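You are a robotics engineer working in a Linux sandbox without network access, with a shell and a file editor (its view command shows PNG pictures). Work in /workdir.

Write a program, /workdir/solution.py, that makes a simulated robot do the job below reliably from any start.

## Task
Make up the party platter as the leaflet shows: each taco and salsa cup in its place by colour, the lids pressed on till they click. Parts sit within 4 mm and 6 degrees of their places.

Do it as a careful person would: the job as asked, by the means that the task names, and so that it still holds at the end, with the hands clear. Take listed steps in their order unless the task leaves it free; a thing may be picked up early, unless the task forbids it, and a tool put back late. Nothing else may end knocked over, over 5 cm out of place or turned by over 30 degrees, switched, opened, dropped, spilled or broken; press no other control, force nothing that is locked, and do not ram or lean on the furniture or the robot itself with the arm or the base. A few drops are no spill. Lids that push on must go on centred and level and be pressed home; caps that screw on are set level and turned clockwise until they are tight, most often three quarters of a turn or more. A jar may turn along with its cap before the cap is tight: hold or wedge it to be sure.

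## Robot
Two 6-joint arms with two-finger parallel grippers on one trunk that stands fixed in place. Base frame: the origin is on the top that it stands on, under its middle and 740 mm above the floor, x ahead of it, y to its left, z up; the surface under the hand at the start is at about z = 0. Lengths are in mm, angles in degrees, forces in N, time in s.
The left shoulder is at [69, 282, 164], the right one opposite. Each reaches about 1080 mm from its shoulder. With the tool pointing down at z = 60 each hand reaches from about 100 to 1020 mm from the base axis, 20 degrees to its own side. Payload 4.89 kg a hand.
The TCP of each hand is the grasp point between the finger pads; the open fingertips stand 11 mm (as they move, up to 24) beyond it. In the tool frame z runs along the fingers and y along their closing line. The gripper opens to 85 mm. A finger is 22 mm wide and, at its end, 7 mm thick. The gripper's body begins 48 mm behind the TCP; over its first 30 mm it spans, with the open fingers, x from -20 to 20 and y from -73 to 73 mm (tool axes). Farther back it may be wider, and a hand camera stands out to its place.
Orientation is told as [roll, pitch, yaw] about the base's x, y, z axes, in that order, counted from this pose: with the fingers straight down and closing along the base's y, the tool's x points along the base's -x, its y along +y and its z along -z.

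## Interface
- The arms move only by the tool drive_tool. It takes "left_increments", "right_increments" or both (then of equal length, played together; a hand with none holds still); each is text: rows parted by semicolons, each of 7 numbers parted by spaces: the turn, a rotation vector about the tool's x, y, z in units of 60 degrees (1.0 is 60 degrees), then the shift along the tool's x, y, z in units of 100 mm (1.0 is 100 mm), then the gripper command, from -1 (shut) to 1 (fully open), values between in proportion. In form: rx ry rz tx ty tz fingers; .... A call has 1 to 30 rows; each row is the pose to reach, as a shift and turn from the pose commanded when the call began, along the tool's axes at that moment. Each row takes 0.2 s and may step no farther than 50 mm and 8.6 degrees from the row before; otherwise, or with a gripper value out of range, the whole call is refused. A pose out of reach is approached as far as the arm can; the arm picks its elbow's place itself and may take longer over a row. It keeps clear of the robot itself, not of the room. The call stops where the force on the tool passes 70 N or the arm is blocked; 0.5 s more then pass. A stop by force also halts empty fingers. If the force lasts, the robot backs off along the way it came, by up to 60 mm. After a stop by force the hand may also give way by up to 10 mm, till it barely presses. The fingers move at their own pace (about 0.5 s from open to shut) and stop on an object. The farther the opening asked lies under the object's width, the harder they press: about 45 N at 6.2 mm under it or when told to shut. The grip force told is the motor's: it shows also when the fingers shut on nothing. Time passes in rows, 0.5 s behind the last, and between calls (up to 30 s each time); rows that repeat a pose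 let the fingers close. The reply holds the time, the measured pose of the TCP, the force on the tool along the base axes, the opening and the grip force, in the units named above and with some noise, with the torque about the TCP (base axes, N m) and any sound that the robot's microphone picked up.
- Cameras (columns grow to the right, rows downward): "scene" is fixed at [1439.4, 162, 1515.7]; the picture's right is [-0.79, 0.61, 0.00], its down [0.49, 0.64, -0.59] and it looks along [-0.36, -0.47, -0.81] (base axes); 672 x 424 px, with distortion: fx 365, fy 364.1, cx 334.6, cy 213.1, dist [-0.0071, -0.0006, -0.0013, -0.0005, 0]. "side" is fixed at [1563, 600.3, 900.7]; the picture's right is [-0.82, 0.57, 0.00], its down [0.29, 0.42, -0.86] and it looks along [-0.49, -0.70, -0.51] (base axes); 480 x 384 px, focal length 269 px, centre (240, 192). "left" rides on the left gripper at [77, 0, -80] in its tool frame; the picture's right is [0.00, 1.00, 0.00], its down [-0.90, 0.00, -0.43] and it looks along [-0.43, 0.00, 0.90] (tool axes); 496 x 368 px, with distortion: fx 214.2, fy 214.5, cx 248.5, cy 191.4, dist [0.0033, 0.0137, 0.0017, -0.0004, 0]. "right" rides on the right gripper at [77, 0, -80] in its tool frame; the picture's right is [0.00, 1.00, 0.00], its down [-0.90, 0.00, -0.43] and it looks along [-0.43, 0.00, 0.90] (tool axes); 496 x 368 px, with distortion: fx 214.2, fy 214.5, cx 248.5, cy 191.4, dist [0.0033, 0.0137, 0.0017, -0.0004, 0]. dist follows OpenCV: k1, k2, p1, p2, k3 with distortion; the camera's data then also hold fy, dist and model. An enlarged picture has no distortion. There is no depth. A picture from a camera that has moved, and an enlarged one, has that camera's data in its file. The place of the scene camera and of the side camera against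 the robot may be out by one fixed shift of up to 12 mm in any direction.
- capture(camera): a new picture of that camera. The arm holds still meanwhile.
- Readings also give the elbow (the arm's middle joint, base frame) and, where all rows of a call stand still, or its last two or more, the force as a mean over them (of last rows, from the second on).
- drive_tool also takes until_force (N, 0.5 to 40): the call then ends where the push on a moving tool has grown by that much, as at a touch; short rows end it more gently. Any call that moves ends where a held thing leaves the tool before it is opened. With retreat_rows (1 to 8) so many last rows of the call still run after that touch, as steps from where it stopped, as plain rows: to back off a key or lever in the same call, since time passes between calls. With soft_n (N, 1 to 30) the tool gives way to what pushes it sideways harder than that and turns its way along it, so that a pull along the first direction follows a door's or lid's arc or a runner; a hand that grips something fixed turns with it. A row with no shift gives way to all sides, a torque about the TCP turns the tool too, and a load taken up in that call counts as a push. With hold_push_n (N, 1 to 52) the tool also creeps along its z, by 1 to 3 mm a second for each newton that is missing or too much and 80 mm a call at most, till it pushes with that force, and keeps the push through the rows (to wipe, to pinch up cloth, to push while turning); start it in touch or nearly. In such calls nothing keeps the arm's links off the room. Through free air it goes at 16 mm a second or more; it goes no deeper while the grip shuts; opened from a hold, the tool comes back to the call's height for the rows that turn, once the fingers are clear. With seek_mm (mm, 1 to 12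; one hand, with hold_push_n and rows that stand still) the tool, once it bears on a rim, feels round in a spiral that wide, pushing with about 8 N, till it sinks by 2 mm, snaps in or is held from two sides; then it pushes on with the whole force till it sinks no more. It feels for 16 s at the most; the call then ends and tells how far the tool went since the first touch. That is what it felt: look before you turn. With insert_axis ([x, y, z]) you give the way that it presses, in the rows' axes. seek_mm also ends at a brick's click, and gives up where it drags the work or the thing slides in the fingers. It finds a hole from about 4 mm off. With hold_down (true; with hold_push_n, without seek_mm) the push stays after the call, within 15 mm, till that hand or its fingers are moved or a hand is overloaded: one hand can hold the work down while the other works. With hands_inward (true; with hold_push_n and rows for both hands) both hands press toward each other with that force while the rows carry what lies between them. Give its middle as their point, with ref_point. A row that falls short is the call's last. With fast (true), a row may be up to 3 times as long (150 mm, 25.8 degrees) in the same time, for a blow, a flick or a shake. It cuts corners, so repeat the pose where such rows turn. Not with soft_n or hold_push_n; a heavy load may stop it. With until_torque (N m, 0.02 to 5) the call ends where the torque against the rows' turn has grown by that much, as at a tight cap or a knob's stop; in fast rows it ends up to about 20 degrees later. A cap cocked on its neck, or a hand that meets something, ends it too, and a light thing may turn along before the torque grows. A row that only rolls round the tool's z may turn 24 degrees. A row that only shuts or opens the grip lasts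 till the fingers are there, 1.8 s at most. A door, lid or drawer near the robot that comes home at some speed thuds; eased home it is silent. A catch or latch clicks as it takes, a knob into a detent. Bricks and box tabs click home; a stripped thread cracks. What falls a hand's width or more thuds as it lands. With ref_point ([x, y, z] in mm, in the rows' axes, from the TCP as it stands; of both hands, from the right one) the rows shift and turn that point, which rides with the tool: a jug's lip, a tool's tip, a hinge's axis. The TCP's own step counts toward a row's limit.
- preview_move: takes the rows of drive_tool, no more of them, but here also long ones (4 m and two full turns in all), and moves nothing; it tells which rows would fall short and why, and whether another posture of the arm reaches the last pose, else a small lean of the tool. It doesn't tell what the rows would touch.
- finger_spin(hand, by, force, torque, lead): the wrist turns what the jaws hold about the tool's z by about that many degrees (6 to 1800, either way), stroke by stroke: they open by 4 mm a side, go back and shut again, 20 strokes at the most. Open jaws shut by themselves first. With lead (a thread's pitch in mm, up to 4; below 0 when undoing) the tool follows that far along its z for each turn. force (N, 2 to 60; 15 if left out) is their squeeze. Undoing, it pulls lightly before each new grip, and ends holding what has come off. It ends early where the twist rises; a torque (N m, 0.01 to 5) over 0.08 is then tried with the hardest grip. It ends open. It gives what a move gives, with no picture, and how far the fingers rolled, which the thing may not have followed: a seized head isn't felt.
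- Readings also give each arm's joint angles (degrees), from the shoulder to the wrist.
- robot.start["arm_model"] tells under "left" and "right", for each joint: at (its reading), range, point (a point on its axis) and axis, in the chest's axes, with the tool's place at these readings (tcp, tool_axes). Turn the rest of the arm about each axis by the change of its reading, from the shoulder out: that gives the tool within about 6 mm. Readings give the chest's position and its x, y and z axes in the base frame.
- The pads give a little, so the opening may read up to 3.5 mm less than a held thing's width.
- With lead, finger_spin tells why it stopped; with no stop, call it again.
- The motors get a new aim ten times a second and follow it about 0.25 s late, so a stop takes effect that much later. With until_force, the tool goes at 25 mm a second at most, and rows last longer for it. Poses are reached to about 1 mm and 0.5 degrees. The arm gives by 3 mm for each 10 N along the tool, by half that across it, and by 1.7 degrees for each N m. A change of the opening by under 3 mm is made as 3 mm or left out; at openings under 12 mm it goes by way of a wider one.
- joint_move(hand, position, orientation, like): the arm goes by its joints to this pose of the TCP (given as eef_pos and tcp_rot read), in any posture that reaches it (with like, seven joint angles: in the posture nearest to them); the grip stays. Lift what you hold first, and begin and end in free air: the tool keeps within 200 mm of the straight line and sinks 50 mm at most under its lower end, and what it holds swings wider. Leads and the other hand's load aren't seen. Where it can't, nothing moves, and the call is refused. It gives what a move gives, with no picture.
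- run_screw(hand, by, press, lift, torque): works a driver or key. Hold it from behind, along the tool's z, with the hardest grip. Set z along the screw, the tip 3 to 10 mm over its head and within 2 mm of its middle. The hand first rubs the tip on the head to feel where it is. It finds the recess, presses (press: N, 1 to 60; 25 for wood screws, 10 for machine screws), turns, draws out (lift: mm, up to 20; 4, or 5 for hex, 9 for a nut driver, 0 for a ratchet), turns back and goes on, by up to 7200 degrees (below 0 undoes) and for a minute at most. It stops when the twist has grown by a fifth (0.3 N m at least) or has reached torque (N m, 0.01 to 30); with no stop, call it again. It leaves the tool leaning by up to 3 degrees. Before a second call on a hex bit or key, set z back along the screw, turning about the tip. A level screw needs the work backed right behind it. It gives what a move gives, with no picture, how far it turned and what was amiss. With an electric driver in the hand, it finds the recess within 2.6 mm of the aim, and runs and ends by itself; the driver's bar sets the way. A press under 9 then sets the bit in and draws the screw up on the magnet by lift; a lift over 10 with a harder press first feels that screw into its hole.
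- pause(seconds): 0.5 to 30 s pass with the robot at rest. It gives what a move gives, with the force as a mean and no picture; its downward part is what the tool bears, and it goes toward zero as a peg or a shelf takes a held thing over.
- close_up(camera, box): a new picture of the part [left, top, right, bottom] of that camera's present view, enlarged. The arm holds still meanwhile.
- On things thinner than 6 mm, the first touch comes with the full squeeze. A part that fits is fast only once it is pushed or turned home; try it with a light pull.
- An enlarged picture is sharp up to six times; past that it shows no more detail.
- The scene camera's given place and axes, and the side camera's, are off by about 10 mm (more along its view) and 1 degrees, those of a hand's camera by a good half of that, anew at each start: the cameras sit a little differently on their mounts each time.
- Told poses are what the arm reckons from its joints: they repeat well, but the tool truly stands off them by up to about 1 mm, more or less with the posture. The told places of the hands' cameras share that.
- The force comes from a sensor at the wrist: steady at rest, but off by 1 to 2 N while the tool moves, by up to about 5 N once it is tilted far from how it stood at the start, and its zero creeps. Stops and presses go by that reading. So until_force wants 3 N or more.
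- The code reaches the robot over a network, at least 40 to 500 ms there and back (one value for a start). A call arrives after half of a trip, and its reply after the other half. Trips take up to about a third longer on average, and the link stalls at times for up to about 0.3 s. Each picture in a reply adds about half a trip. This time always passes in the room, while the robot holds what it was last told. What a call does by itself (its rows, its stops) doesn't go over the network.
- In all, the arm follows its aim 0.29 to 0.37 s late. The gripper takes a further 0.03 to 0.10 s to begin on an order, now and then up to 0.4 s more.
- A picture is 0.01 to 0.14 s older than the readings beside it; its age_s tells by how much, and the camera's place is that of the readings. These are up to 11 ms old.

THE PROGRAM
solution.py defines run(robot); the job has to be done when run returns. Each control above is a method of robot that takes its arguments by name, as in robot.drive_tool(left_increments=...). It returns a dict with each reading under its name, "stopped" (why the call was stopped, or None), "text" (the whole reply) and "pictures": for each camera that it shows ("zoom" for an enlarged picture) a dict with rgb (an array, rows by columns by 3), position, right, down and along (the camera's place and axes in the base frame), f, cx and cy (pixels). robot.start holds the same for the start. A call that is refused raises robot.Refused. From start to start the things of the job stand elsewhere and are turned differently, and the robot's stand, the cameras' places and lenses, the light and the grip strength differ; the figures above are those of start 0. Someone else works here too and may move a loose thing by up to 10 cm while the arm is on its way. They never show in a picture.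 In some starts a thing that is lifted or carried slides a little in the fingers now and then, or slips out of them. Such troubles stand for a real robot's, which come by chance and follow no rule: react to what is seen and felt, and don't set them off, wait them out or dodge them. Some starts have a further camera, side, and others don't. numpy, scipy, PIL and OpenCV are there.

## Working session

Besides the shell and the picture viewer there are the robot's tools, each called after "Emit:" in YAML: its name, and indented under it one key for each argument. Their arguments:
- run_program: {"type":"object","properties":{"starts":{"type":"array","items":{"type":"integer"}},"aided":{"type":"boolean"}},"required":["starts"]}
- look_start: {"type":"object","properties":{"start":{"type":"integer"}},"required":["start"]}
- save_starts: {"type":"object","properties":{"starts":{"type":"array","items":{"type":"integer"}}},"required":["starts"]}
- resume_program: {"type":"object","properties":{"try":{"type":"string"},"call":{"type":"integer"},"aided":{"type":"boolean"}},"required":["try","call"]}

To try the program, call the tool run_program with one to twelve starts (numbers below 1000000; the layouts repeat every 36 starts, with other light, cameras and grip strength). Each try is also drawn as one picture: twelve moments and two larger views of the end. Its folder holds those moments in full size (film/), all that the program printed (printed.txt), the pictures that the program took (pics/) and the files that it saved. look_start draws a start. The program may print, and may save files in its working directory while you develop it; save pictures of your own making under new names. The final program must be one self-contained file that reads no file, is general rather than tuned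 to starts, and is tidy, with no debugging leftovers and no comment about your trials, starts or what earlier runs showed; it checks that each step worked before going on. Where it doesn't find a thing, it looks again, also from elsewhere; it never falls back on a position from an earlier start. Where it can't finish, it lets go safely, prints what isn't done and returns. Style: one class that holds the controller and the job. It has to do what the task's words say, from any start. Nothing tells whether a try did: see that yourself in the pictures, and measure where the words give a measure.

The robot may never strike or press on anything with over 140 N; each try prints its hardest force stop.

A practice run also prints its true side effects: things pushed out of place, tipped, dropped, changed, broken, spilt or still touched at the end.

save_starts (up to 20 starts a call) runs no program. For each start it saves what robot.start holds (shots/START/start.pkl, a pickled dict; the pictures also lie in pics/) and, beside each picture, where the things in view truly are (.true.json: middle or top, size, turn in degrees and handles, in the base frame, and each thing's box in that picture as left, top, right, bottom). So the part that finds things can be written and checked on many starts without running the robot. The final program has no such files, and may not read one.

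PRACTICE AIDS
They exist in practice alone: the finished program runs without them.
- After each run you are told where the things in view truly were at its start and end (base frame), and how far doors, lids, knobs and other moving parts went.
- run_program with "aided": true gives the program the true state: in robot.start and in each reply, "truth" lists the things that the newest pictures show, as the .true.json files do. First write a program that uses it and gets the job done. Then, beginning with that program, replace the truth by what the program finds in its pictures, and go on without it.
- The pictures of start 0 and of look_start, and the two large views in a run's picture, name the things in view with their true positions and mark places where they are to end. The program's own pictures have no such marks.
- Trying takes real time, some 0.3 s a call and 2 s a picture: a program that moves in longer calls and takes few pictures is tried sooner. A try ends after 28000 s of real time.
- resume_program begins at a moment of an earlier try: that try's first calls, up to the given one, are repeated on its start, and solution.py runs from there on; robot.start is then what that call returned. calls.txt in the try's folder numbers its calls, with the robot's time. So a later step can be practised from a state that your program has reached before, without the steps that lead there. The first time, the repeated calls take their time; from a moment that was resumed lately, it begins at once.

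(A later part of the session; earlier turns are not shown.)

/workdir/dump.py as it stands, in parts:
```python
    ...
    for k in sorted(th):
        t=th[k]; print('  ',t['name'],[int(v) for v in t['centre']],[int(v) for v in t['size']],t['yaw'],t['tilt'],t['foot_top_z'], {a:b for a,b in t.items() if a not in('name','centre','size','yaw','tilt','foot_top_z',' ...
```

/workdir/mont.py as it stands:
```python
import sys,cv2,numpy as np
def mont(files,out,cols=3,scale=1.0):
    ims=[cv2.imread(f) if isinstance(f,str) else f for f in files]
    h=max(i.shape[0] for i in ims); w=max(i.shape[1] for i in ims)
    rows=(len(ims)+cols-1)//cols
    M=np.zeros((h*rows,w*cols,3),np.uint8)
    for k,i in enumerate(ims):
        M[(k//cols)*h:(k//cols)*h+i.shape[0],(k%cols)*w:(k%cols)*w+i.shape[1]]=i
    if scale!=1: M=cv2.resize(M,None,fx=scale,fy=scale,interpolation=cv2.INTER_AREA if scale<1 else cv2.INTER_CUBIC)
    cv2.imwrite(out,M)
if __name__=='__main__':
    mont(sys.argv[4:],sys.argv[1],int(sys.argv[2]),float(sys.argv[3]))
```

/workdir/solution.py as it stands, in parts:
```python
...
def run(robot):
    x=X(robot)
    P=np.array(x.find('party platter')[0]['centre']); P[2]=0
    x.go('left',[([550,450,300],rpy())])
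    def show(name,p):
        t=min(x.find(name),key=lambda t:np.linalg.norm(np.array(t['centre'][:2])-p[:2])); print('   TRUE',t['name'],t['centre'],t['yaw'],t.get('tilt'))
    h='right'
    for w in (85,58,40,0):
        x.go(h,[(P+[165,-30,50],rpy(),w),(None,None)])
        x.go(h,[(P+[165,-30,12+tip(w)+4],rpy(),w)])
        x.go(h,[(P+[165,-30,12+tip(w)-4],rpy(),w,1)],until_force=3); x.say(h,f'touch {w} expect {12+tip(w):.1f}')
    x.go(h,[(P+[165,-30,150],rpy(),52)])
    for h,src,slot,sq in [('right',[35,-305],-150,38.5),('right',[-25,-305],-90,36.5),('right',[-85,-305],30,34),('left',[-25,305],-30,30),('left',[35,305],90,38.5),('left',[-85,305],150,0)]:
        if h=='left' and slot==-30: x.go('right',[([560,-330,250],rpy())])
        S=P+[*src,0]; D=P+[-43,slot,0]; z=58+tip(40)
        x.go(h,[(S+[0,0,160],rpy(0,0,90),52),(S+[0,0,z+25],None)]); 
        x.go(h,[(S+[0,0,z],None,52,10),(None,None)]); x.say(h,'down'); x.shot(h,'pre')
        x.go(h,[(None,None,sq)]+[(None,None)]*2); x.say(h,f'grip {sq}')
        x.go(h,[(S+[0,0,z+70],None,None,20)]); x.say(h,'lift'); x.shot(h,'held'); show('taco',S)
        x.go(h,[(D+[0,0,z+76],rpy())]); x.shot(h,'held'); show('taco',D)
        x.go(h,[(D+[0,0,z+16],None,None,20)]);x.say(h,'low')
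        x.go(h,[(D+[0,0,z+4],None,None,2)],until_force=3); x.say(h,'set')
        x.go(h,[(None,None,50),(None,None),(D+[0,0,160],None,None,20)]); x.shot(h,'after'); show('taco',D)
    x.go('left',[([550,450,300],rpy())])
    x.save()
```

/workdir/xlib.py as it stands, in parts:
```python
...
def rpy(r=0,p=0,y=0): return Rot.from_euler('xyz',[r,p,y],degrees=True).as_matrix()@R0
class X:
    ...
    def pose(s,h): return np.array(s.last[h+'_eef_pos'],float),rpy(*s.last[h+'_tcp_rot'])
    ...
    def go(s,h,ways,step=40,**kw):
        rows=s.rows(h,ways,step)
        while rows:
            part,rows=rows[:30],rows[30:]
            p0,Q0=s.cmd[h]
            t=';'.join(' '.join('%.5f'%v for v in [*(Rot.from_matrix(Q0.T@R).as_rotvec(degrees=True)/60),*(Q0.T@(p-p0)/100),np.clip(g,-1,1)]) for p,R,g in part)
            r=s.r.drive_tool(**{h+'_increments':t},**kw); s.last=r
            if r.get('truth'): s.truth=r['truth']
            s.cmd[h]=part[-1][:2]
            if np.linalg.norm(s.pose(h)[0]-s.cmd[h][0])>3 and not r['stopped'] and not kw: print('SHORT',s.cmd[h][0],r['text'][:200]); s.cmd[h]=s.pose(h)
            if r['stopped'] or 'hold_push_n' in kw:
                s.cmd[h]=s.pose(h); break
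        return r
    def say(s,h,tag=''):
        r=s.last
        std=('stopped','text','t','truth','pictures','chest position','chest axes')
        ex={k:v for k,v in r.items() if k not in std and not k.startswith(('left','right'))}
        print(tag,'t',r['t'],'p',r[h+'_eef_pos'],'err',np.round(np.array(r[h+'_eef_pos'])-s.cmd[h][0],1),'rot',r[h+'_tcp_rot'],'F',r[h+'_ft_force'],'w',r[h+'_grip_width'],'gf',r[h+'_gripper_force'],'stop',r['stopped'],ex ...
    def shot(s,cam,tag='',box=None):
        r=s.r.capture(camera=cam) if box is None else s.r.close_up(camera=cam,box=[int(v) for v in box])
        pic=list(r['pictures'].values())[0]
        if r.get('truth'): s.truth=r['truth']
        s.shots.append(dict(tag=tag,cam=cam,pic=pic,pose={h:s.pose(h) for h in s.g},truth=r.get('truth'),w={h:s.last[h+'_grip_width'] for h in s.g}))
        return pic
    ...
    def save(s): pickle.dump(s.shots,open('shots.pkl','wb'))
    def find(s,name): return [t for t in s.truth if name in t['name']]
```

View /workdir/v/c.png

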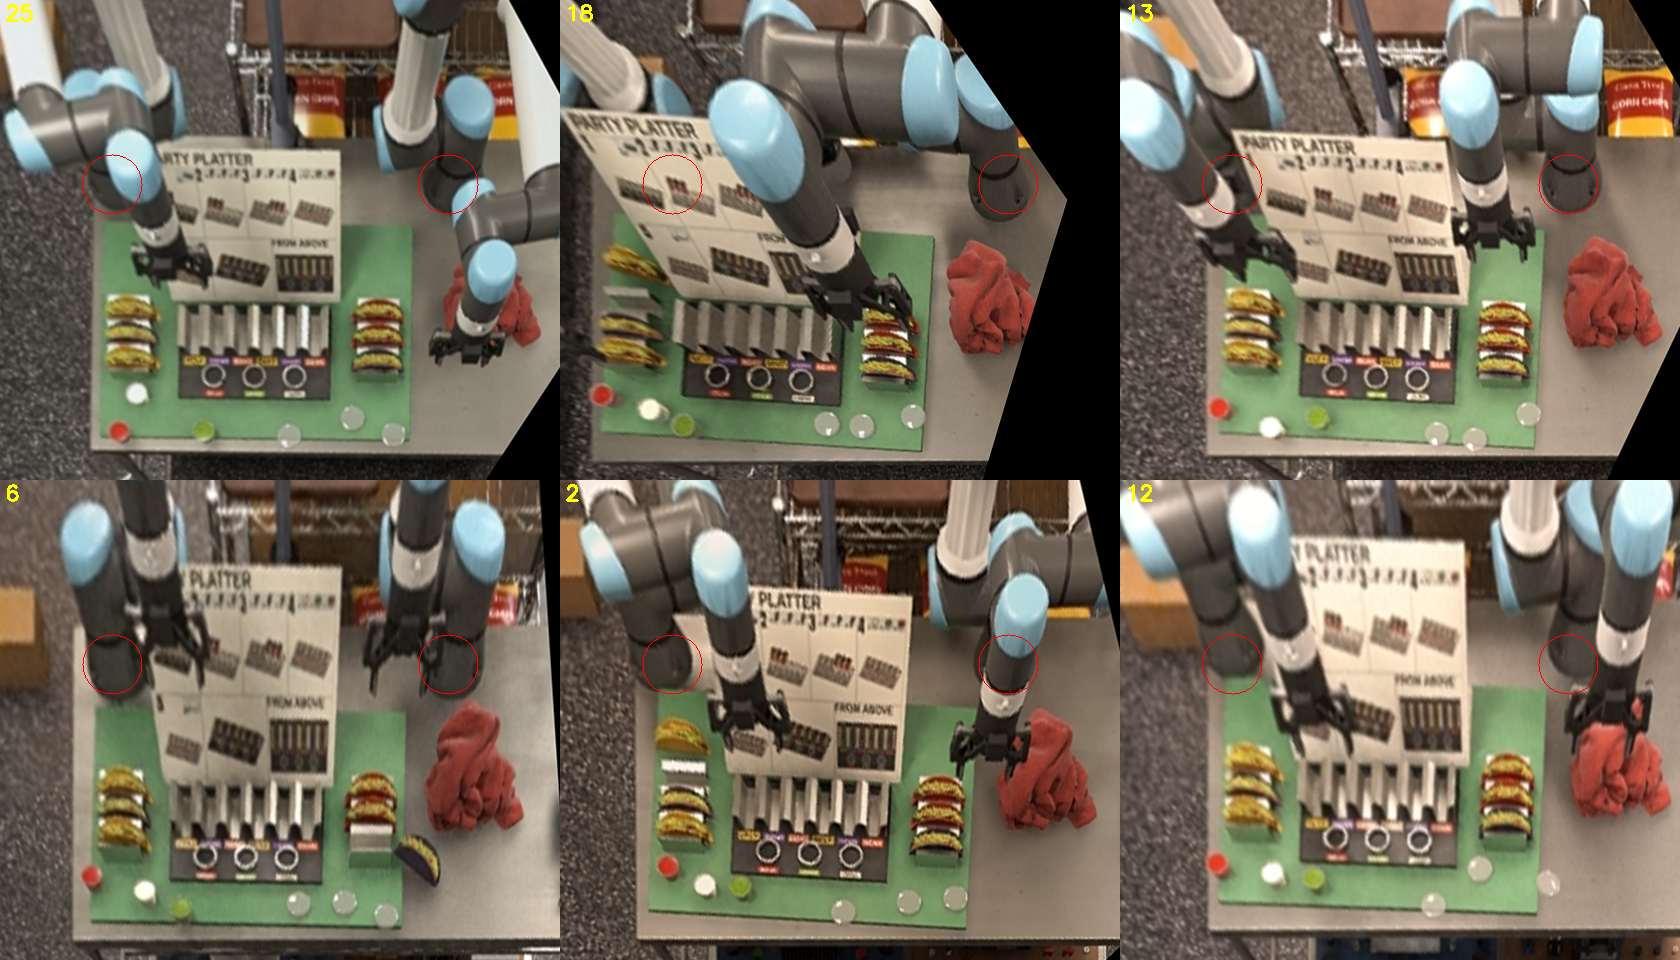

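```bash
cd /workdir
python3 - <<'E'
s=open('xlib.py').read()
s=s.replace("""ex={k:v for k,v in r.items() if k not in std and not k.startswith(('left','right'))}""","""ex={k:v for k,v in r.items() if k not in std and not k.startswith(('left','right','stopped'))}""")
s=s.replace("""'rot',r[h+'_tcp_rot'],""","").replace("""'stop',r['stopped'],""","""'STOP '+r['stopped'][15:70] if r['stopped'] else '',""")
s=s.replace("""            s.cmd[h]=part[-1][:2]""","""            s.cmd[h]=part[-1][:2]
            ex={k:v for k,v in r.items() if 'leant' in k}
            if ex: print('!!!',ex)""")
open('xlib.py','w').write(s)
E
cat > e1.py <<'E'
def tip(w): return 10.5+np.sqrt(57.15**2-(w/2-5)**2)-43.1
def run(robot):
    x=X(robot)
    P=np.array(x.find('party platter')[0]['centre']); P[2]=0
    x.go('left',[([550,520,300],rpy())])
    def show(name,p):
        t=min(x.find(name),key=lambda t:np.linalg.norm(np.array(t['centre'][:2])-p[:2])); print('   TRUE',t['name'],t['centre'],t['yaw'],t.get('tilt'),t['foot_top_z'])
    h='right'
    for src,slot,sq in [([-25,305],-30,35),([35,305],90,32.5),([-85,305],150,31)]:
        S=P+[*src,0]; D=P+[-43,slot,0]; z=58+tip(40)
        x.go(h,[(S+[0,0,160],rpy(0,0,90),52),(S+[0,0,z+25],None)]); 
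        x.go(h,[(S+[0,0,z],None,52,10),(None,None)]); x.shot(h,'pre')
        x.go(h,[(None,None,sq)]+[(None,None)]*2); x.say(h,f'grip {sq}')
        x.go(h,[(S+[0,0,z+70],None,None,20)]); x.shot(h,'held')
        x.go(h,[(D+[0,0,z+76],rpy())]); x.shot(h,'held'); show('taco',D)
        x.go(h,[(D+[0,0,z+16],None,None,20)])
        x.go(h,[(D+[0,0,z+4],None,None,2)],until_force=3)
        x.go(h,[(None,None,50),(None,None),(D+[0,0,160],None,None,20)]); x.shot(h,'after'); show('taco',D)
    for src,slot,sq in [([209,-330],-100,50),([206,-121],0,48.5),([115,-288],100,46)]:
        S=P+[*src,0]; D=P+[64,slot,0]; z=34+tip(52)
        x.go(h,[(S+[0,0,160],rpy(),66),(S+[0,0,z+45],None)]); x.shot(h,'cup')
        x.go(h,[(S+[0,0,z],None,66,10),(None,None)]); x.say(h,'down');x.shot(h,'pre')
        x.go(h,[(None,None,sq)]+[(None,None)]*2); x.say(h,f'grip {sq}')
        x.go(h,[(S+[0,0,z+70],None,None,20)]); x.say(h,'lift'); x.shot(h,'held'); show('salsa',S)
        x.go(h,[(D+[0,0,z+70],rpy()),(D+[0,0,z+26],None,None,20)]); x.shot(h,'held'); show('salsa',D)
        x.go(h,[(D+[0,0,z+2],None,None,3)],until_force=3); x.say(h,f'set {z+6.4:.1f}')
        x.go(h,[(None,None,66),(None,None),(D+[0,0,130],None,None,20)]); x.shot(h,'after'); show('salsa',D)
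    h='left'
    x.go('right',[([520,-250,200],rpy())])
    for src,dst,sq in [([160,245],[150,170],56),([200,348],[140,100],54)]:
        S=P+[*src,0]; D=P+[*dst,0]; z=13.5+tip(58)
        x.go(h,[(S+[0,0,160],rpy(0,0,0),70),(S+[0,0,z+45],None)]); x.shot(h,'lid')
        x.go(h,[(S+[0,0,z],None,70,10),(None,None)]); x.say(h,'down');x.shot(h,'pre')
        x.go(h,[(None,None,sq)]+[(None,None)]*2); x.say(h,f'grip {sq}')
        x.go(h,[(S+[0,0,z+30],None,None,20),(D+[0,0,z+30],None),(D+[0,0,z+6],None,None,10)]); x.say(h,'lift'); x.shot(h,'held'); show('lid',D)
        x.go(h,[(D+[0,0,z-3],None,None,2)],until_force=3); x.say(h,f'set {z:.1f}')
        x.go(h,[(None,None,70),(None,None),(D+[0,0,130],None,None,20)]); x.shot(h,'after'); show('lid',D)
    x.go('left',[([550,520,300],rpy())])
    h='right'
    for src,slot,sq,off in [([140,100],-100,55,0),([207,88],0,55,1.5),([150,170],100,55,3)]:
        S=P+[*src,0]; D=P+[64+off,slot,0]; z=13.5+tip(58)
        x.go(h,[(S+[0,0,160],rpy(0,0,90),70),(S+[0,0,z+45],None)]); x.shot(h,'lid')
        x.go(h,[(S+[0,0,z],None,70,10),(None,None)]); x.say(h,'down');x.shot(h,'pre')
        x.go(h,[(None,None,sq)]+[(None,None)]*2); x.say(h,f'grip {sq}')
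        x.go(h,[(S+[0,0,z+70],None,None,20),(D+[0,0,z+70],rpy()),(D+[0,0,z+46],None,None,10)]); x.say(h,'lift'); x.shot(h,'held'); show('lid',D)
        x.go(h,[(D+[0,0,z+25],None,None,1.5)],until_force=4); x.say(h,f'set {z+39.4:.1f}'); x.shot(h,'set'); show('lid',D)
        x.go(h,[(None,None,70),(None,None),(D+[0,0,110],None,None,20)]); x.shot(h,'after'); show('lid',D)
        x.go(h,[(None,None,20),(None,None),(None,None),(D+[0,0,66+tip(20)],None,None,20)]);
        for k in range(3):
            x.go(h,[(x.cmd[h][0]-[0,0,15],None,None,1.5)],until_force=12); x.say(h,'press')
        x.go(h,[(D+[0,0,130],None,None,20),(None,None,70)]); x.shot(h,'after'); show('lid',D); show('salsa',D)
    x.save()
E
cat xlib.py e1.py > solution.py
```

```text
(no output)
```

Emit:
run_program:
  starts: [25]
  aided: true

```text
start 25: the program ran to its end; ended at 244 s after 146 calls; force stops 0; side effects: none; picture: runs/010_start25/film.png
truly, at the start (base frame, mm): party platter middle [500.0, -70.0, 37.0], turned 90.0 degrees; yellow taco middle [415.0, -375.0, 43.0], turned 180.0 degrees; purple taco middle [535.0, 235.0, 43.0], turned 180.0 degrees; red taco middle [415.0, 235.0, 43.0], turned 180.0 degrees; yellow taco middle [535.0, -375.0, 43.0], turned 180.0 degrees; purple taco middle [475.0, -375.0, 43.0], turned 180.0 degrees; red taco middle [475.0, 235.0, 43.0], turned 180.0 degrees; red salsa cup middle [709.0, -400.0, 29.0], turned -36.0 degrees; green salsa cup middle [706.0, -191.0, 29.0], turned 153.0 degrees; white salsa cup middle [615.0, -358.0, 29.0], turned 88.0 degrees; cup lid middle [707.0, 18.0, 18.0], turned 70.0 degrees; cup lid middle [660.0, 175.0, 18.0], turned 90.0 degrees; cup lid middle [700.0, 278.0, 18.0], turned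 62.0 degrees; taco rail middle [475.0, 235.0, 34.0], turned 180.0 degrees; green prep board middle [440.0, -70.0, 6.0], turned 90.0 degrees; loose red shirt middle [378.0, 497.0, 44.0], its own corners (two of the hem, then the upper outer ends) [[473.0, 507.0, 5.0], [368.0, 478.0, 2.0], [458.0, 627.0, 12.0], [448.0, 438.0, 1.0]], the middle of its top edge [267.0, 530.0, 5.0], 12% lying open
truly, at the end (base frame, mm): party platter middle [501.0, -70.0, 37.0], turned 90.0 degrees; yellow taco middle [415.0, -375.0, 43.0], turned 180.0 degrees; purple taco middle [459.0, 21.0, 50.0], turned 90.0 degrees; red taco middle [459.0, 81.0, 50.0], turned 90.0 degrees; yellow taco middle [535.0, -375.0, 43.0], turned 180.0 degrees; purple taco middle [475.0, -375.0, 43.0], turned 180.0 degrees; red taco middle [457.0, -100.0, 50.0], turned 90.0 degrees; red salsa cup middle [709.0, -401.0, 29.0], turned -34.0 degrees; green salsa cup middle [545.0, -120.0, 36.0], turned 162.0 degrees; white salsa cup middle [564.0, 29.0, 36.0], turned 73.0 degrees; cup lid middle [725.0, 18.0, 13.0], turned 71.0 degrees; cup lid middle [651.0, 100.0, 18.0], turned 90.0 degrees; cup lid middle [640.0, 31.0, 25.0], turned 62.0 degrees; green prep board middle [440.0, -70.0, 6.0], turned 90.0 degrees; taco rail middle [475.0, 235.0, 34.0], turned 180.0 degrees; platter leaflet middle [273.0, -70.0, 145.0], turned 90.0 degrees
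.4, 0.3] w 55.2 gf 0.1  
   TRUE cup lid [640.0, 31.0, 25.0] 62.0 15 [9.0, 41.0]
set 72.2 t 197.6 p [565.3, -69.7, 71.1] err [0. 0. 0.] F [0.1, 0.2, 0.3] w 55.2 gf 0.1 STOP 7 (right hand): the force on the tool changed by as muc 
   TRUE cup lid [640.0, 31.0, 25.0] 62.0 15 [9.0, 41.0]
   TRUE cup lid [640.0, 31.0, 25.0] 62.0 15 [9.0, 41.0]
press t 205.4 p [565.4, -70.0, 75.3] err [-0.1  0.  -0. ] F [-0.2, 0.3, 0.7] w 20.5 gf 0.1  
press t 208.3 p [565.6, -70.1, 60.8] err [ 0.1 -0.1  0.5] F [-0.6, 0.6, 0.3] w 20.5 gf 0.1  
press t 211.2 p [565.4, -70.2, 48.1] err [-0.1 -0.2  2.8] F [-2.6, -0.4, 6.8] w 20.0 gf 0.1  
   TRUE cup lid [640.0, 31.0, 25.0] 62.0 15 [9.0, 41.0]
   TRUE green salsa cup [545.0, -120.0, 36.0] 162.0 180 [19.0, 52.0]
SHORT [650.         100.          32.76639085] t: 220.6
left_eef_pos: [550.1, 520.0, 300.4]
left_tcp_rot: [0.0, -0.1, 0.0]
left_ft_force: [-0.3, 0.5, -0.3]
left_moment: [-0.07, -0.04, -0.02]
left_grip_width: 70.0
left_gripper_force: 0.1
left_joint
down t 220.6 p [649.4, 99.4, 39.2] err [0. 0. 0.] F [-4.3, -2.0, 14.3] w 72.4 gf 6.6  
SHORT [649.4  99.4  39.2] t: 222.7
left_eef_pos: [550.1, 520.0, 300.4]
left_tcp_rot: [0.0, -0.1, 0.0]
left_ft_force: [-0.1, 0.1, -0.4]
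left_mean force: [-0.15, 0.33, -0.33]
left_moment: [-0.02, -0.01, -0.02]
left_grip_width: 7
grip 55 t 222.7 p [648.2, 99.7, 43.3] err [0. 0. 0.] F [-10.1, -2.9, 21.8] w 58.1 gf 9.9  
SHORT [567.          30.          78.76639085] t: 227.2
left_eef_pos: [550.2, 520.0, 300.2]
left_tcp_rot: [0.0, 0.0, 0.0]
left_ft_force: [-0.1, 0.4, -0.4]
left_moment: [-0.07, 0.0, -0.02]
left_grip_width: 70.0
left_gripper_force: 0.2
left_joint an
lift t 227.2 p [568.0, 29.9, 66.8] err [0. 0. 0.] F [-0.3, 0.4, 0.3] w 55.2 gf 0.0  
   TRUE cup lid [640.0, 31.0, 25.0] 62.0 15 [9.0, 41.0]
set 72.2 t 230.1 p [566.5, 29.5, 57.1] err [-0.5 -0.5 -0.7] F [-0.3, 0.5, 0.6] w 55.2 gf 0.1  
   TRUE cup lid [640.0, 31.0, 25.0] 62.0 15 [9.0, 41.0]
   TRUE cup lid [640.0, 31.0, 25.0] 62.0 15 [9.0, 41.0]
press t 238.1 p [566.7, 30.0, 76.3] err [-0.3  0.   1. ] F [-0.9, 0.2, 3.2] w 20.0 gf 0.0  
press t 240.0 p [566.7, 30.0, 76.3] err [0. 0. 0.] F [-0.6, 0.3, 1.6] w 20.0 gf 0.0 STOP 5 (right hand): the force on the tool changed by as muc 
press t 241.8 p [566.6, 30.1, 76.3] err [0. 0. 0.] F [-0.3, 0.3, 1.4] w 20.0 gf 0.0 STOP 5 (right hand): the force on the tool changed by as muc 
   TRUE cup lid [640.0, 31.0, 25.0] 62.0 15 [9.0, 41.0]
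   TRUE white salsa cup [564.0, 29.0, 36.0] 73.0 0 [19.0, 52.0]
```

```bash
cd /workdir; R=$(ls -d runs/* | tail -1); sed 's/err \[[^]]*\]//; s/STOP.*as much/STOP/' $R/printed.txt | head -70
```

```text
grip 35 t 9.2 p [474.4, 234.9, 81.1]  F [-0.1, 0.3, 1.3] w 38.5 gf 8.9  
   TRUE red taco [457.0, -100.0, 118.0] 90.0 0 [89.0, 147.0]
   TRUE red taco [457.0, -100.0, 50.0] 90.0 0 [21.0, 78.0]
grip 32.5 t 28.6 p [535.6, 234.8, 81.3]  F [-0.6, 0.3, 2.7] w 38.1 gf 17.6  
   TRUE purple taco [458.0, 20.0, 118.0] 90.0 1 [89.0, 147.0]
   TRUE purple taco [458.0, 21.0, 50.0] 90.0 0 [21.0, 78.0]
grip 31 t 48.4 p [415.0, 234.6, 82.3]  F [0.3, 0.3, 1.7] w 37.6 gf 21.4  
   TRUE red taco [457.0, 80.0, 117.0] 90.0 0 [88.0, 146.0]
   TRUE red taco [458.0, 81.0, 50.0] 90.0 0 [21.0, 78.0]
down t 67.4 p [708.3, -400.7, 52.3]  F [0.1, 0.6, 0.5] w 66.4 gf 0.0  
grip 50 t 69.6 p [708.3, -400.6, 52.3]  F [-0.1, 0.8, 0.3] w 50.4 gf 0.3  
lift t 71.3 p [708.1, -400.4, 122.2]  F [0.0, 0.1, -0.3] w 50.4 gf 0.1  
   TRUE red salsa cup [709.0, -401.0, 29.0] -34.0 0 [12.0, 45.0]
   TRUE green salsa cup [706.0, -191.0, 29.0] 154.0 0 [12.0, 45.0]
set 61.0 t 77.5 p [563.3, -170.7, 55.8]  F [-0.4, 0.0, 0.1] w 50.4 gf 0.1  
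   TRUE green salsa cup [706.0, -191.0, 29.0] 154.0 0 [12.0, 45.0]
down t 84.8 p [705.6, -191.4, 52.9]  F [0.0, 0.4, 0.5] w 66.4 gf 0.0  
grip 48.5 t 87.2 p [705.6, -191.4, 53.4]  F [-0.6, -0.3, 3.4] w 51.3 gf 17.9  
lift t 88.9 p [705.5, -191.9, 122.4]  F [0.0, 0.3, -0.8] w 51.3 gf 17.9  
   TRUE green salsa cup [706.0, -192.0, 97.0] 153.0 0 [81.0, 114.0]
   TRUE green salsa cup [564.0, -70.0, 55.0] 153.0 0 [38.0, 72.0]
set 61.0 t 94.8 p [563.9, -70.1, 60.4]  F [-0.3, -0.1, 0.8] w 51.3 gf 17.8 STOP 8 (right hand): the force on the tool changed by as muc 
   TRUE green salsa cup [564.0, -70.0, 36.0] 153.0 0 [19.0, 52.0]
down t 102.9 p [613.6, -358.7, 55.2]  F [-0.2, 0.4, 0.4] w 65.6 gf 0.0  
grip 46 t 105.1 p [613.5, -358.6, 55.5]  F [-0.3, 0.4, 0.6] w 51.3 gf 18.0  
lift t 106.7 p [613.9, -358.0, 125.2]  F [0.1, 0.1, -0.9] w 51.3 gf 17.3  
   TRUE white salsa cup [615.0, -358.0, 98.0] 88.0 0 [82.0, 115.0]
   TRUE white salsa cup [565.0, 30.0, 53.0] 88.0 0 [37.0, 70.0]
set 61.0 t 113.5 p [563.9, 30.0, 62.5]  F [-0.2, 0.5, 0.6] w 51.3 gf 18.2 STOP 8 (right hand): the force on the tool changed by as muc 
   TRUE white salsa cup [565.0, 30.0, 36.0] 88.0 0 [19.0, 52.0]
down t 124.6 p [659.9, 174.8, 32.8]  F [-0.7, 0.1, 0.2] w 70.4 gf 0.0  
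grip 56 t 127.0 p [659.9, 174.9, 32.7]  F [-0.5, 0.3, 0.4] w 58.1 gf 17.6  
lift t 129.2 p [649.9, 99.5, 38.8]  F [0.2, 0.0, 0.3] w 58.1 gf 17.8  
   TRUE cup lid [650.0, 100.0, 24.0] 90.0 0 [18.0, 30.0]
set 32.8 t 131.6 p [650.3, 99.5, 32.6]  F [-0.5, 0.1, 1.0] w 58.1 gf 18.3 STOP 
   TRUE cup lid [651.0, 100.0, 18.0] 90.0 0 [12.0, 24.0]
down t 139.8 p [699.9, 278.3, 32.8]  F [-0.6, -0.6, 0.5] w 70.0 gf 0.0  
grip 54 t 141.9 p [699.9, 278.3, 32.9]  F [-0.7, -0.6, 0.4] w 58.1 gf 17.8  
lift t 145.2 p [639.6, 30.0, 39.5]  F [0.9, -0.2, 2.9] w 58.1 gf 17.9  
   TRUE cup lid [640.0, 30.0, 25.0] 62.0 14 [10.0, 40.0]
set 32.8 t 147.0 p [639.4, 30.0, 39.6]  F [-0.5, 0.0, 1.7] w 58.1 gf 17.7 STOP 
   TRUE cup lid [640.0, 30.0, 25.0] 62.0 14 [10.0, 40.0]
SHORT [640.          30.          32.76639085] t: 159.9
left_eef_pos: [550.1, 520.1, 300.1]
left_tcp_rot: [0.0, 0.0, 0.0]
left_ft_force: [-0.2, 0.3, -0.4]
left_moment: [-0.04, -0.02, -0.01]
left_grip_width: 70.0
left_gripper_force: 0.0
left_joint 
down t 159.9 p [642.2, 29.0, 37.1]  F [0.6, -0.2, 9.4] w 71.3 gf 3.3  
SHORT [642.2  29.   37.1] t: 162.1
left_eef_pos: [550.1, 520.1, 300.3]
left_tcp_rot: [0.0, -0.1, 0.0]
left_ft_force: [-0.2, -0.1, -0.2]
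left_mean force: [-0.11, -0.11, -0.28]
left_moment: [0.01, -0.02, -0.01]
left_grip_width: 
grip 55 t 162.1 p [639.5, 29.7, 41.0]  F [-9.8, -2.2, 18.4] w 56.1 gf 33.7  
lift t 163.1 p [640.2, 29.0, 37.7]  F [-1.1, -0.3, 5.1] w 58.3 gf 9.6 STOP 1 (right hand): the held thing left the tool; the comma 
   TRUE cup lid [641.0, 29.0, 25.0] 63.0 15 [9.0, 41.0]
set 72.2 t 164.7 p [640.3, 29.1, 37.7]  F [-0.2, 0.3, 3.0] w 58.3 gf 16.7 STOP 2 (right hand): the force on the tool changed by as muc 
   TRUE cup lid [641.0, 29.0, 25.0] 63.0 15 [9.0, 41.0]
   TRUE cup lid [641.0, 29.0, 25.0] 63.0 14 [10.0, 40.0]
press t 174.2 p [563.6, -169.9, 73.7]  F [0.0, 0.7, -0.1] w 19.6 gf 0.0  
press t 177.2 p [563.8, -169.8, 57.9]  F [-0.2, 0.4, 0.4] w 19.6 gf 0.1  
press t 180.2 p [564.5, -170.1, 46.7]  F [-1.2, -0.7, 7.6] w 19.1 gf 0.0  
   TRUE cup lid [641.0, 29.0, 25.0] 63.0 14 [10.0, 40.0]
   TRUE green salsa cup [545.0, -120.0, 36.0] 162.0 180 [19.0, 52.0]
down t 188.2 p [707.2, 17.8, 34.4]  F [0.0, -0.8, 7.7] w 71.3 gf 2.4  
```

```bash
cd /workdir
python3 - <<'E'
s=open('xlib.py').read()
s=s.replace("""        rows=s.rows(h,ways,step)
""","""        tgt=s.cmd[h]; ways=[(w[0] if w[0] is not None or i else tgt[0], w[1] if w[1] is not None or i else tgt[1],*w[2:]) for i,w in enumerate(ways)]
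        if np.linalg.norm(s.last[h+'_ft_force'])<3.5: s.cmd[h]=s.pose(h)
        rows=s.rows(h,ways,step)
""").replace("r['text'][:200]","s.pose(h)[0]")
open('xlib.py','w').write(s)
E
cat > e1.py <<'E'
def tip(w): return 10.5+np.sqrt(57.15**2-(w/2-5)**2)-43.1
def run(robot):
    x=X(robot)
    P=np.array(x.find('party platter')[0]['centre']); P[2]=0
    def show(name,p):
        t=min(x.find(name),key=lambda t:np.linalg.norm(np.array(t['centre'][:2])-p[:2])); print('   TRUE',t['name'],t['centre'],t.get('tilt'),t['foot_top_z'])
    h='right'
    for src,slot,sq in [([209,-330],-100,47),([206,-121],0,47),([115,-288],100,47)]:
        S=P+[*src,0]; D=P+[64,slot,0]; z=34+tip(52)
        x.go(h,[(S+[0,0,160],rpy(),66),(S+[0,0,z+45],None)]); x.shot(h,'cup')
        x.go(h,[(S+[0,0,z],None,66,10),(None,None)]); x.shot(h,'pre')
        x.go(h,[(None,None,sq)]+[(None,None)]*2)
        x.go(h,[(S+[0,0,z+70],None,None,20)])
        x.go(h,[(D+[0,0,z+70],rpy()),(D+[0,0,z+26],None,None,20)]); x.shot(h,'held')
        x.go(h,[(D+[0,0,z+2],None,None,3)],until_force=3)
        x.go(h,[(None,None,66),(None,None),(D+[0,0,130],None,None,20)]); x.shot(h,'after'); show('salsa',D)
    h='left'
    x.go('right',[([520,-250,200],rpy())])
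    for src,dst,sq in [([160,245],[170,165],54),([200,348],[170,-10],54)]:
        S=P+[*src,0]; D=P+[*dst,0]; z=13.5+tip(58)
        if dst[1]<0: D=P+[170,245,0]
        x.go(h,[(S+[0,0,160],rpy(0,0,0),70),(S+[0,0,z+45],None)]); x.shot(h,'lid')
        x.go(h,[(S+[0,0,z],None,70,10),(None,None)]); x.shot(h,'pre')
        x.go(h,[(None,None,sq)]+[(None,None)]*2)
        x.go(h,[(S+[0,0,z+30],None,None,20),(D+[0,0,z+30],None),(D+[0,0,z+6],None,None,10)]); x.shot(h,'held')
        x.go(h,[(D+[0,0,z-3],None,None,2)],until_force=3)
        x.go(h,[(None,None,70),(None,None),(D+[0,0,130],None,None,20)]); x.shot(h,'after'); show('lid',D)
    x.go('left',[([550,520,300],rpy())])
    h='right'
    for src,slot,sq,off in [([207,88],-100,55,0),([170,165],0,55,2)]:
        S=P+[*src,0]; D=P+[64+off,slot,0]; z=13.5+tip(58)
        x.go(h,[(S+[0,0,160],rpy(0,0,0),70),(S+[0,0,z+45],None)]); x.shot(h,'lid')
        x.go(h,[(S+[0,0,z],None,70,10),(None,None)]); x.say(h,'down');x.shot(h,'pre')
        x.go(h,[(None,None,sq)]+[(None,None)]*2); x.say(h,f'grip {sq}')
        x.go(h,[(S+[0,0,z+70],None,None,20),(D+[0,0,z+70],rpy()),(D+[0,0,z+46],None,None,10)]); x.say(h,'lift'); x.shot(h,'held'); show('lid',D)
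        x.go(h,[(D+[0,0,z+25],None,None,1.5)],until_force=4); x.say(h,f'set {z+39.4:.1f}'); x.shot(h,'set'); show('lid',D)
        x.go(h,[(None,None,70),(None,None),(D+[0,0,110],None,None,20)]); x.shot(h,'after'); show('lid',D)
        x.go(h,[(None,None,20),(None,None),(None,None),(D+[0,0,66+tip(20)],None,None,20)]);
        x.go(h,[(x.cmd[h][0]-[0,0,15],None,None,1.5)],until_force=4); x.say(h,'touch')
        for k in range(7):
            x.go(h,[(x.cmd[h][0]-[0,0,2],None,None,1.5),(None,None),(None,None)],until_force=40); x.say(h,'press')
            if x.last[h+'_ft_force'][2]>45: break
        x.go(h,[(D+[0,0,130],None,None,20),(None,None,70)]); x.shot(h,'after'); show('lid',D); show('salsa',D)
    x.save()
E
cat xlib.py e1.py > solution.py
```

```text
(no output)
```

Emit:
run_program:
  starts: [25]
  aided: true

```text
start 25: the program ran to its end; ended at 159 s after 99 calls; force stops 0; side effects: none; picture: runs/011_start25/film.png
truly, at the start (base frame, mm): party platter middle [500.0, -70.0, 37.0], turned 90.0 degrees; yellow taco middle [415.0, -375.0, 43.0], turned 180.0 degrees; purple taco middle [535.0, 235.0, 43.0], turned 180.0 degrees; red taco middle [415.0, 235.0, 43.0], turned 180.0 degrees; yellow taco middle [535.0, -375.0, 43.0], turned 180.0 degrees; purple taco middle [475.0, -375.0, 43.0], turned 180.0 degrees; red taco middle [475.0, 235.0, 43.0], turned 180.0 degrees; red salsa cup middle [709.0, -400.0, 29.0], turned -36.0 degrees; green salsa cup middle [706.0, -191.0, 29.0], turned 153.0 degrees; white salsa cup middle [615.0, -358.0, 29.0], turned 88.0 degrees; cup lid middle [707.0, 18.0, 18.0], turned 70.0 degrees; cup lid middle [660.0, 175.0, 18.0], turned 90.0 degrees; cup lid middle [700.0, 278.0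, 18.0], turned 62.0 degrees; taco rail middle [475.0, 235.0, 34.0], turned 180.0 degrees; green prep board middle [440.0, -70.0, 6.0], turned 90.0 degrees; loose red shirt middle [378.0, 497.0, 44.0], its own corners (two of the hem, then the upper outer ends) [[473.0, 507.0, 5.0], [368.0, 478.0, 2.0], [458.0, 627.0, 12.0], [448.0, 438.0, 1.0]], the middle of its top edge [267.0, 530.0, 5.0], 12% lying open
truly, at the end (base frame, mm): party platter middle [500.0, -70.0, 37.0], turned 90.0 degrees; yellow taco middle [415.0, -375.0, 43.0], turned -180.0 degrees; purple taco middle [535.0, 235.0, 43.0], turned -180.0 degrees; red taco middle [415.0, 235.0, 43.0], turned -180.0 degrees; yellow taco middle [535.0, -375.0, 43.0], turned -180.0 degrees; purple taco middle [475.0, -375.0, 43.0], turned -180.0 degrees; red taco middle [475.0, 235.0, 43.0], turned -180.0 degrees; red salsa cup middle [565.0, -170.0, 36.0], turned -36.0 degrees; green salsa cup middle [565.0, -70.0, 36.0], turned 156.0 degrees; white salsa cup middle [565.0, 30.0, 36.0], turned 88.0 degrees; cup lid middle [565.0, -170.0, 53.0], turned 70.0 degrees; cup lid middle [565.0, -70.0, 53.0], turned 91.0 degrees; cup lid middle [671.0, 175.0, 18.0], turned 62.0 degrees; green prep board middle [440.0, -70.0, 6.0], turned 90.0 degrees; platter leaflet middle [273.0, -70.0, 145.0], turned 90.0 degrees; loose red shirt middle [378.0, 497.0, 44.0], its own corners (two of the hem, then the upper outer ends) [[473.0, 507.0, 5.0], [368.0, 478.0, 2.0], [458.0, 627.0, 12.0], [448.0, 438.0, 1.0]], the middle of its top edge [267.0, 530.0, 5.0], 12% lying open

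   TRUE cup lid [565.0, -170.0, 54.0] 0 [48.0, 60.0]
touch t 109.4 p [564.0, -170.0, 84.1] err [0. 0. 0.] F [0.0, 0.7, 0.6] w 20.0 gf 0.2 STOP 7 (right hand): the force on the tool changed by as muc 
press t 111.1 p [564.2, -169.9, 84.0] err [0.2 0.1 1.9] F [-0.5, 0.5, 4.7] w 20.0 gf 0.1  
press t 112.8 p [564.4, -170.0, 83.8] err [0.4 0.  3.7] F [-2.3, -0.3, 9.6] w 20.0 gf 0.0  
press t 114.6 p [564.6, -169.8, 83.8] err [0.6 0.2 5.7] F [-3.8, -0.6, 14.4] w 20.0 gf 0.8  
press t 116.3 p [564.5, -169.5, 83.7] err [0.5 0.5 7.6] F [-2.7, -1.2, 16.4] w 20.5 gf 1.5  
press t 118.0 p [564.4, -170.1, 82.6] err [ 0.4 -0.1  8.5] F [-6.2, -0.8, 21.4] w 20.5 gf 1.4  {'heard': 'snap'}
press t 119.7 p [564.6, -170.0, 82.5] err [ 0.6  0.  10.4] F [-6.5, -1.3, 23.7] w 20.9 gf 2.5  
press t 121.4 p [564.6, -169.9, 82.6] err [ 0.6  0.1 12.5] F [-4.5, -0.5, 27.8] w 20.9 gf 2.3  
   TRUE cup lid [565.0, -170.0, 53.0] 0 [47.0, 59.0]
   TRUE red salsa cup [565.0, -170.0, 36.0] 0 [19.0, 52.0]
down t 129.6 p [669.6, 94.9, 33.0] err [-0.4 -0.1  0.2] F [-0.6, 0.4, 0.1] w 70.0 gf 0.1  
grip 55 t 131.5 p [669.7, 94.8, 33.5] err [-0.3 -0.2  0.7] F [-0.7, 0.4, 0.8] w 58.1 gf 17.7  
lift t 134.8 p [566.3, -69.9, 77.2] err [ 0.3  0.1 -1.6] F [-0.1, 0.2, 0.7] w 58.1 gf 17.4  
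   TRUE cup lid [567.0, -70.0, 62.0] 0 [56.0, 68.0]
set 72.2 t 137.6 p [566.0, -70.1, 69.8] err [0. 0. 0.] F [-0.9, -0.3, 0.9] w 58.1 gf 17.9 STOP 8 (right hand): the force on the tool changed by as muc 
   TRUE cup lid [567.0, -70.0, 55.0] 1 [48.0, 61.0]
   TRUE cup lid [566.0, -70.0, 54.0] 0 [48.0, 60.0]
touch t 144.5 p [566.4, -69.5, 84.3] err [0. 0. 0.] F [-0.4, 0.3, 1.2] w 20.0 gf 0.1 STOP 7 (right hand): the force on the tool changed by as muc 
press t 146.2 p [566.3, -69.1, 84.2] err [-0.1  0.4  1.9] F [-0.9, -0.1, 5.2] w 20.0 gf 0.0  
press t 147.9 p [566.5, -69.4, 84.0] err [0.1 0.1 3.7] F [-0.4, 0.7, 9.2] w 20.0 gf 0.0  
press t 149.7 p [566.7, -69.0, 83.8] err [0.3 0.5 5.5] F [-1.0, -1.0, 13.9] w 20.0 gf 0.1  
press t 151.4 p [566.8, -69.1, 83.6] err [0.4 0.4 7.3] F [-1.2, -0.5, 18.2] w 20.0 gf 0.5  
press t 153.1 p [566.7, -69.2, 82.6] err [0.3 0.3 8.3] F [-4.4, -0.4, 18.6] w 20.0 gf 0.4  {'heard': 'snap'}
press t 154.8 p [566.6, -69.2, 82.5] err [ 0.2  0.3 10.2] F [-4.7, -0.1, 23.0] w 20.0 gf 1.5  
press t 156.5 p [566.7, -69.1, 82.4] err [ 0.3  0.4 12.1] F [-5.9, -0.2, 27.2] w 20.5 gf 1.9  
   TRUE cup lid [565.0, -70.0, 53.0] 0 [47.0, 59.0]
   TRUE green salsa cup [565.0, -70.0, 36.0] 0 [19.0, 52.0]
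```

```bash
cd /workdir; R=$(ls -d runs/* | tail -1); sed 's/STOP.*as muc/STOP/' $R/printed.txt | head -70
```

```text
   TRUE red salsa cup [565.0, -170.0, 36.0] 0 [19.0, 52.0]
   TRUE green salsa cup [565.0, -70.0, 36.0] 0 [19.0, 52.0]
   TRUE white salsa cup [565.0, 30.0, 36.0] 0 [19.0, 52.0]
   TRUE cup lid [670.0, 95.0, 18.0] 0 [12.0, 24.0]
   TRUE cup lid [671.0, 175.0, 18.0] 0 [12.0, 24.0]
down t 93.8 p [707.1, 18.0, 32.7] err [ 0.1  0.  -0.1] F [-0.6, -0.1, 0.4] w 70.0 gf 0.0  
grip 55 t 95.7 p [707.0, 18.2, 33.2] err [0.  0.2 0.4] F [-0.5, 0.1, 0.5] w 58.1 gf 18.0  
lift t 99.2 p [564.4, -170.6, 78.3] err [ 0.4 -0.6 -0.5] F [-0.4, 0.1, -0.1] w 58.1 gf 17.9  
   TRUE cup lid [564.0, -171.0, 63.0] 1 [57.0, 70.0]
set 72.2 t 102.3 p [565.0, -169.8, 69.5] err [0. 0. 0.] F [-0.2, 0.0, 0.8] w 58.1 gf 18.1 STOP 
   TRUE cup lid [565.0, -170.0, 54.0] 0 [48.0, 60.0]
   TRUE cup lid [565.0, -170.0, 54.0] 0 [48.0, 60.0]
touch t 109.4 p [564.0, -170.0, 84.1] err [0. 0. 0.] F [0.0, 0.7, 0.6] w 20.0 gf 0.2 STOP 
press t 111.1 p [564.2, -169.9, 84.0] err [0.2 0.1 1.9] F [-0.5, 0.5, 4.7] w 20.0 gf 0.1  
press t 112.8 p [564.4, -170.0, 83.8] err [0.4 0.  3.7] F [-2.3, -0.3, 9.6] w 20.0 gf 0.0  
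press t 114.6 p [564.6, -169.8, 83.8] err [0.6 0.2 5.7] F [-3.8, -0.6, 14.4] w 20.0 gf 0.8  
press t 116.3 p [564.5, -169.5, 83.7] err [0.5 0.5 7.6] F [-2.7, -1.2, 16.4] w 20.5 gf 1.5  
press t 118.0 p [564.4, -170.1, 82.6] err [ 0.4 -0.1  8.5] F [-6.2, -0.8, 21.4] w 20.5 gf 1.4  {'heard': 'snap'}
press t 119.7 p [564.6, -170.0, 82.5] err [ 0.6  0.  10.4] F [-6.5, -1.3, 23.7] w 20.9 gf 2.5  
press t 121.4 p [564.6, -169.9, 82.6] err [ 0.6  0.1 12.5] F [-4.5, -0.5, 27.8] w 20.9 gf 2.3  
   TRUE cup lid [565.0, -170.0, 53.0] 0 [47.0, 59.0]
   TRUE red salsa cup [565.0, -170.0, 36.0] 0 [19.0, 52.0]
down t 129.6 p [669.6, 94.9, 33.0] err [-0.4 -0.1  0.2] F [-0.6, 0.4, 0.1] w 70.0 gf 0.1  
grip 55 t 131.5 p [669.7, 94.8, 33.5] err [-0.3 -0.2  0.7] F [-0.7, 0.4, 0.8] w 58.1 gf 17.7  
lift t 134.8 p [566.3, -69.9, 77.2] err [ 0.3  0.1 -1.6] F [-0.1, 0.2, 0.7] w 58.1 gf 17.4  
   TRUE cup lid [567.0, -70.0, 62.0] 0 [56.0, 68.0]
set 72.2 t 137.6 p [566.0, -70.1, 69.8] err [0. 0. 0.] F [-0.9, -0.3, 0.9] w 58.1 gf 17.9 STOP 
   TRUE cup lid [567.0, -70.0, 55.0] 1 [48.0, 61.0]
   TRUE cup lid [566.0, -70.0, 54.0] 0 [48.0, 60.0]
touch t 144.5 p [566.4, -69.5, 84.3] err [0. 0. 0.] F [-0.4, 0.3, 1.2] w 20.0 gf 0.1 STOP 
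press t 146.2 p [566.3, -69.1, 84.2] err [-0.1  0.4  1.9] F [-0.9, -0.1, 5.2] w 20.0 gf 0.0  
press t 147.9 p [566.5, -69.4, 84.0] err [0.1 0.1 3.7] F [-0.4, 0.7, 9.2] w 20.0 gf 0.0  
press t 149.7 p [566.7, -69.0, 83.8] err [0.3 0.5 5.5] F [-1.0, -1.0, 13.9] w 20.0 gf 0.1  
press t 151.4 p [566.8, -69.1, 83.6] err [0.4 0.4 7.3] F [-1.2, -0.5, 18.2] w 20.0 gf 0.5  
press t 153.1 p [566.7, -69.2, 82.6] err [0.3 0.3 8.3] F [-4.4, -0.4, 18.6] w 20.0 gf 0.4  {'heard': 'snap'}
press t 154.8 p [566.6, -69.2, 82.5] err [ 0.2  0.3 10.2] F [-4.7, -0.1, 23.0] w 20.0 gf 1.5  
press t 156.5 p [566.7, -69.1, 82.4] err [ 0.3  0.4 12.1] F [-5.9, -0.2, 27.2] w 20.5 gf 1.9  
   TRUE cup lid [565.0, -70.0, 53.0] 0 [47.0, 59.0]
   TRUE green salsa cup [565.0, -70.0, 36.0] 0 [19.0, 52.0]
```

```bash
cd /workdir
python3 - <<'E'
import pickle,cv2,glob
from mont import mont
A=pickle.load(open('runs/010_start25/shots.pkl','rb')); B=pickle.load(open('runs/011_start25/shots.pkl','rb'))
print([(i,s['tag']) for i,s in enumerate(B)])
L=[A[4],A[5],A[6],A[7],B[0],B[1],B[2],B[11],B[12],B[21],B[22],B[23]]
mont([s['pic']['rgb'][:,:,::-1] for s in L],'v/c.png',4,1)
E
```

```text
[(0, 'cup'), (1, 'pre'), (2, 'held'), (3, 'after'), (4, 'cup'), (5, 'pre'), (6, 'held'), (7, 'after'), (8, 'cup'), (9, 'pre'), (10, 'held'), (11, 'after'), (12, 'lid'), (13, 'pre'), (14, 'held'), (15, 'after'), (16, 'lid'), (17, 'pre'), (18, 'held'), (19, 'after'), (20, 'lid'), (21, 'pre'), (22, 'held'), (23, 'set'), (24, 'after'), (25, 'after'), (26, 'lid'), (27, 'pre'), (28, 'held'), (29, 'set'), (30, 'after'), (31, 'after')]
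```

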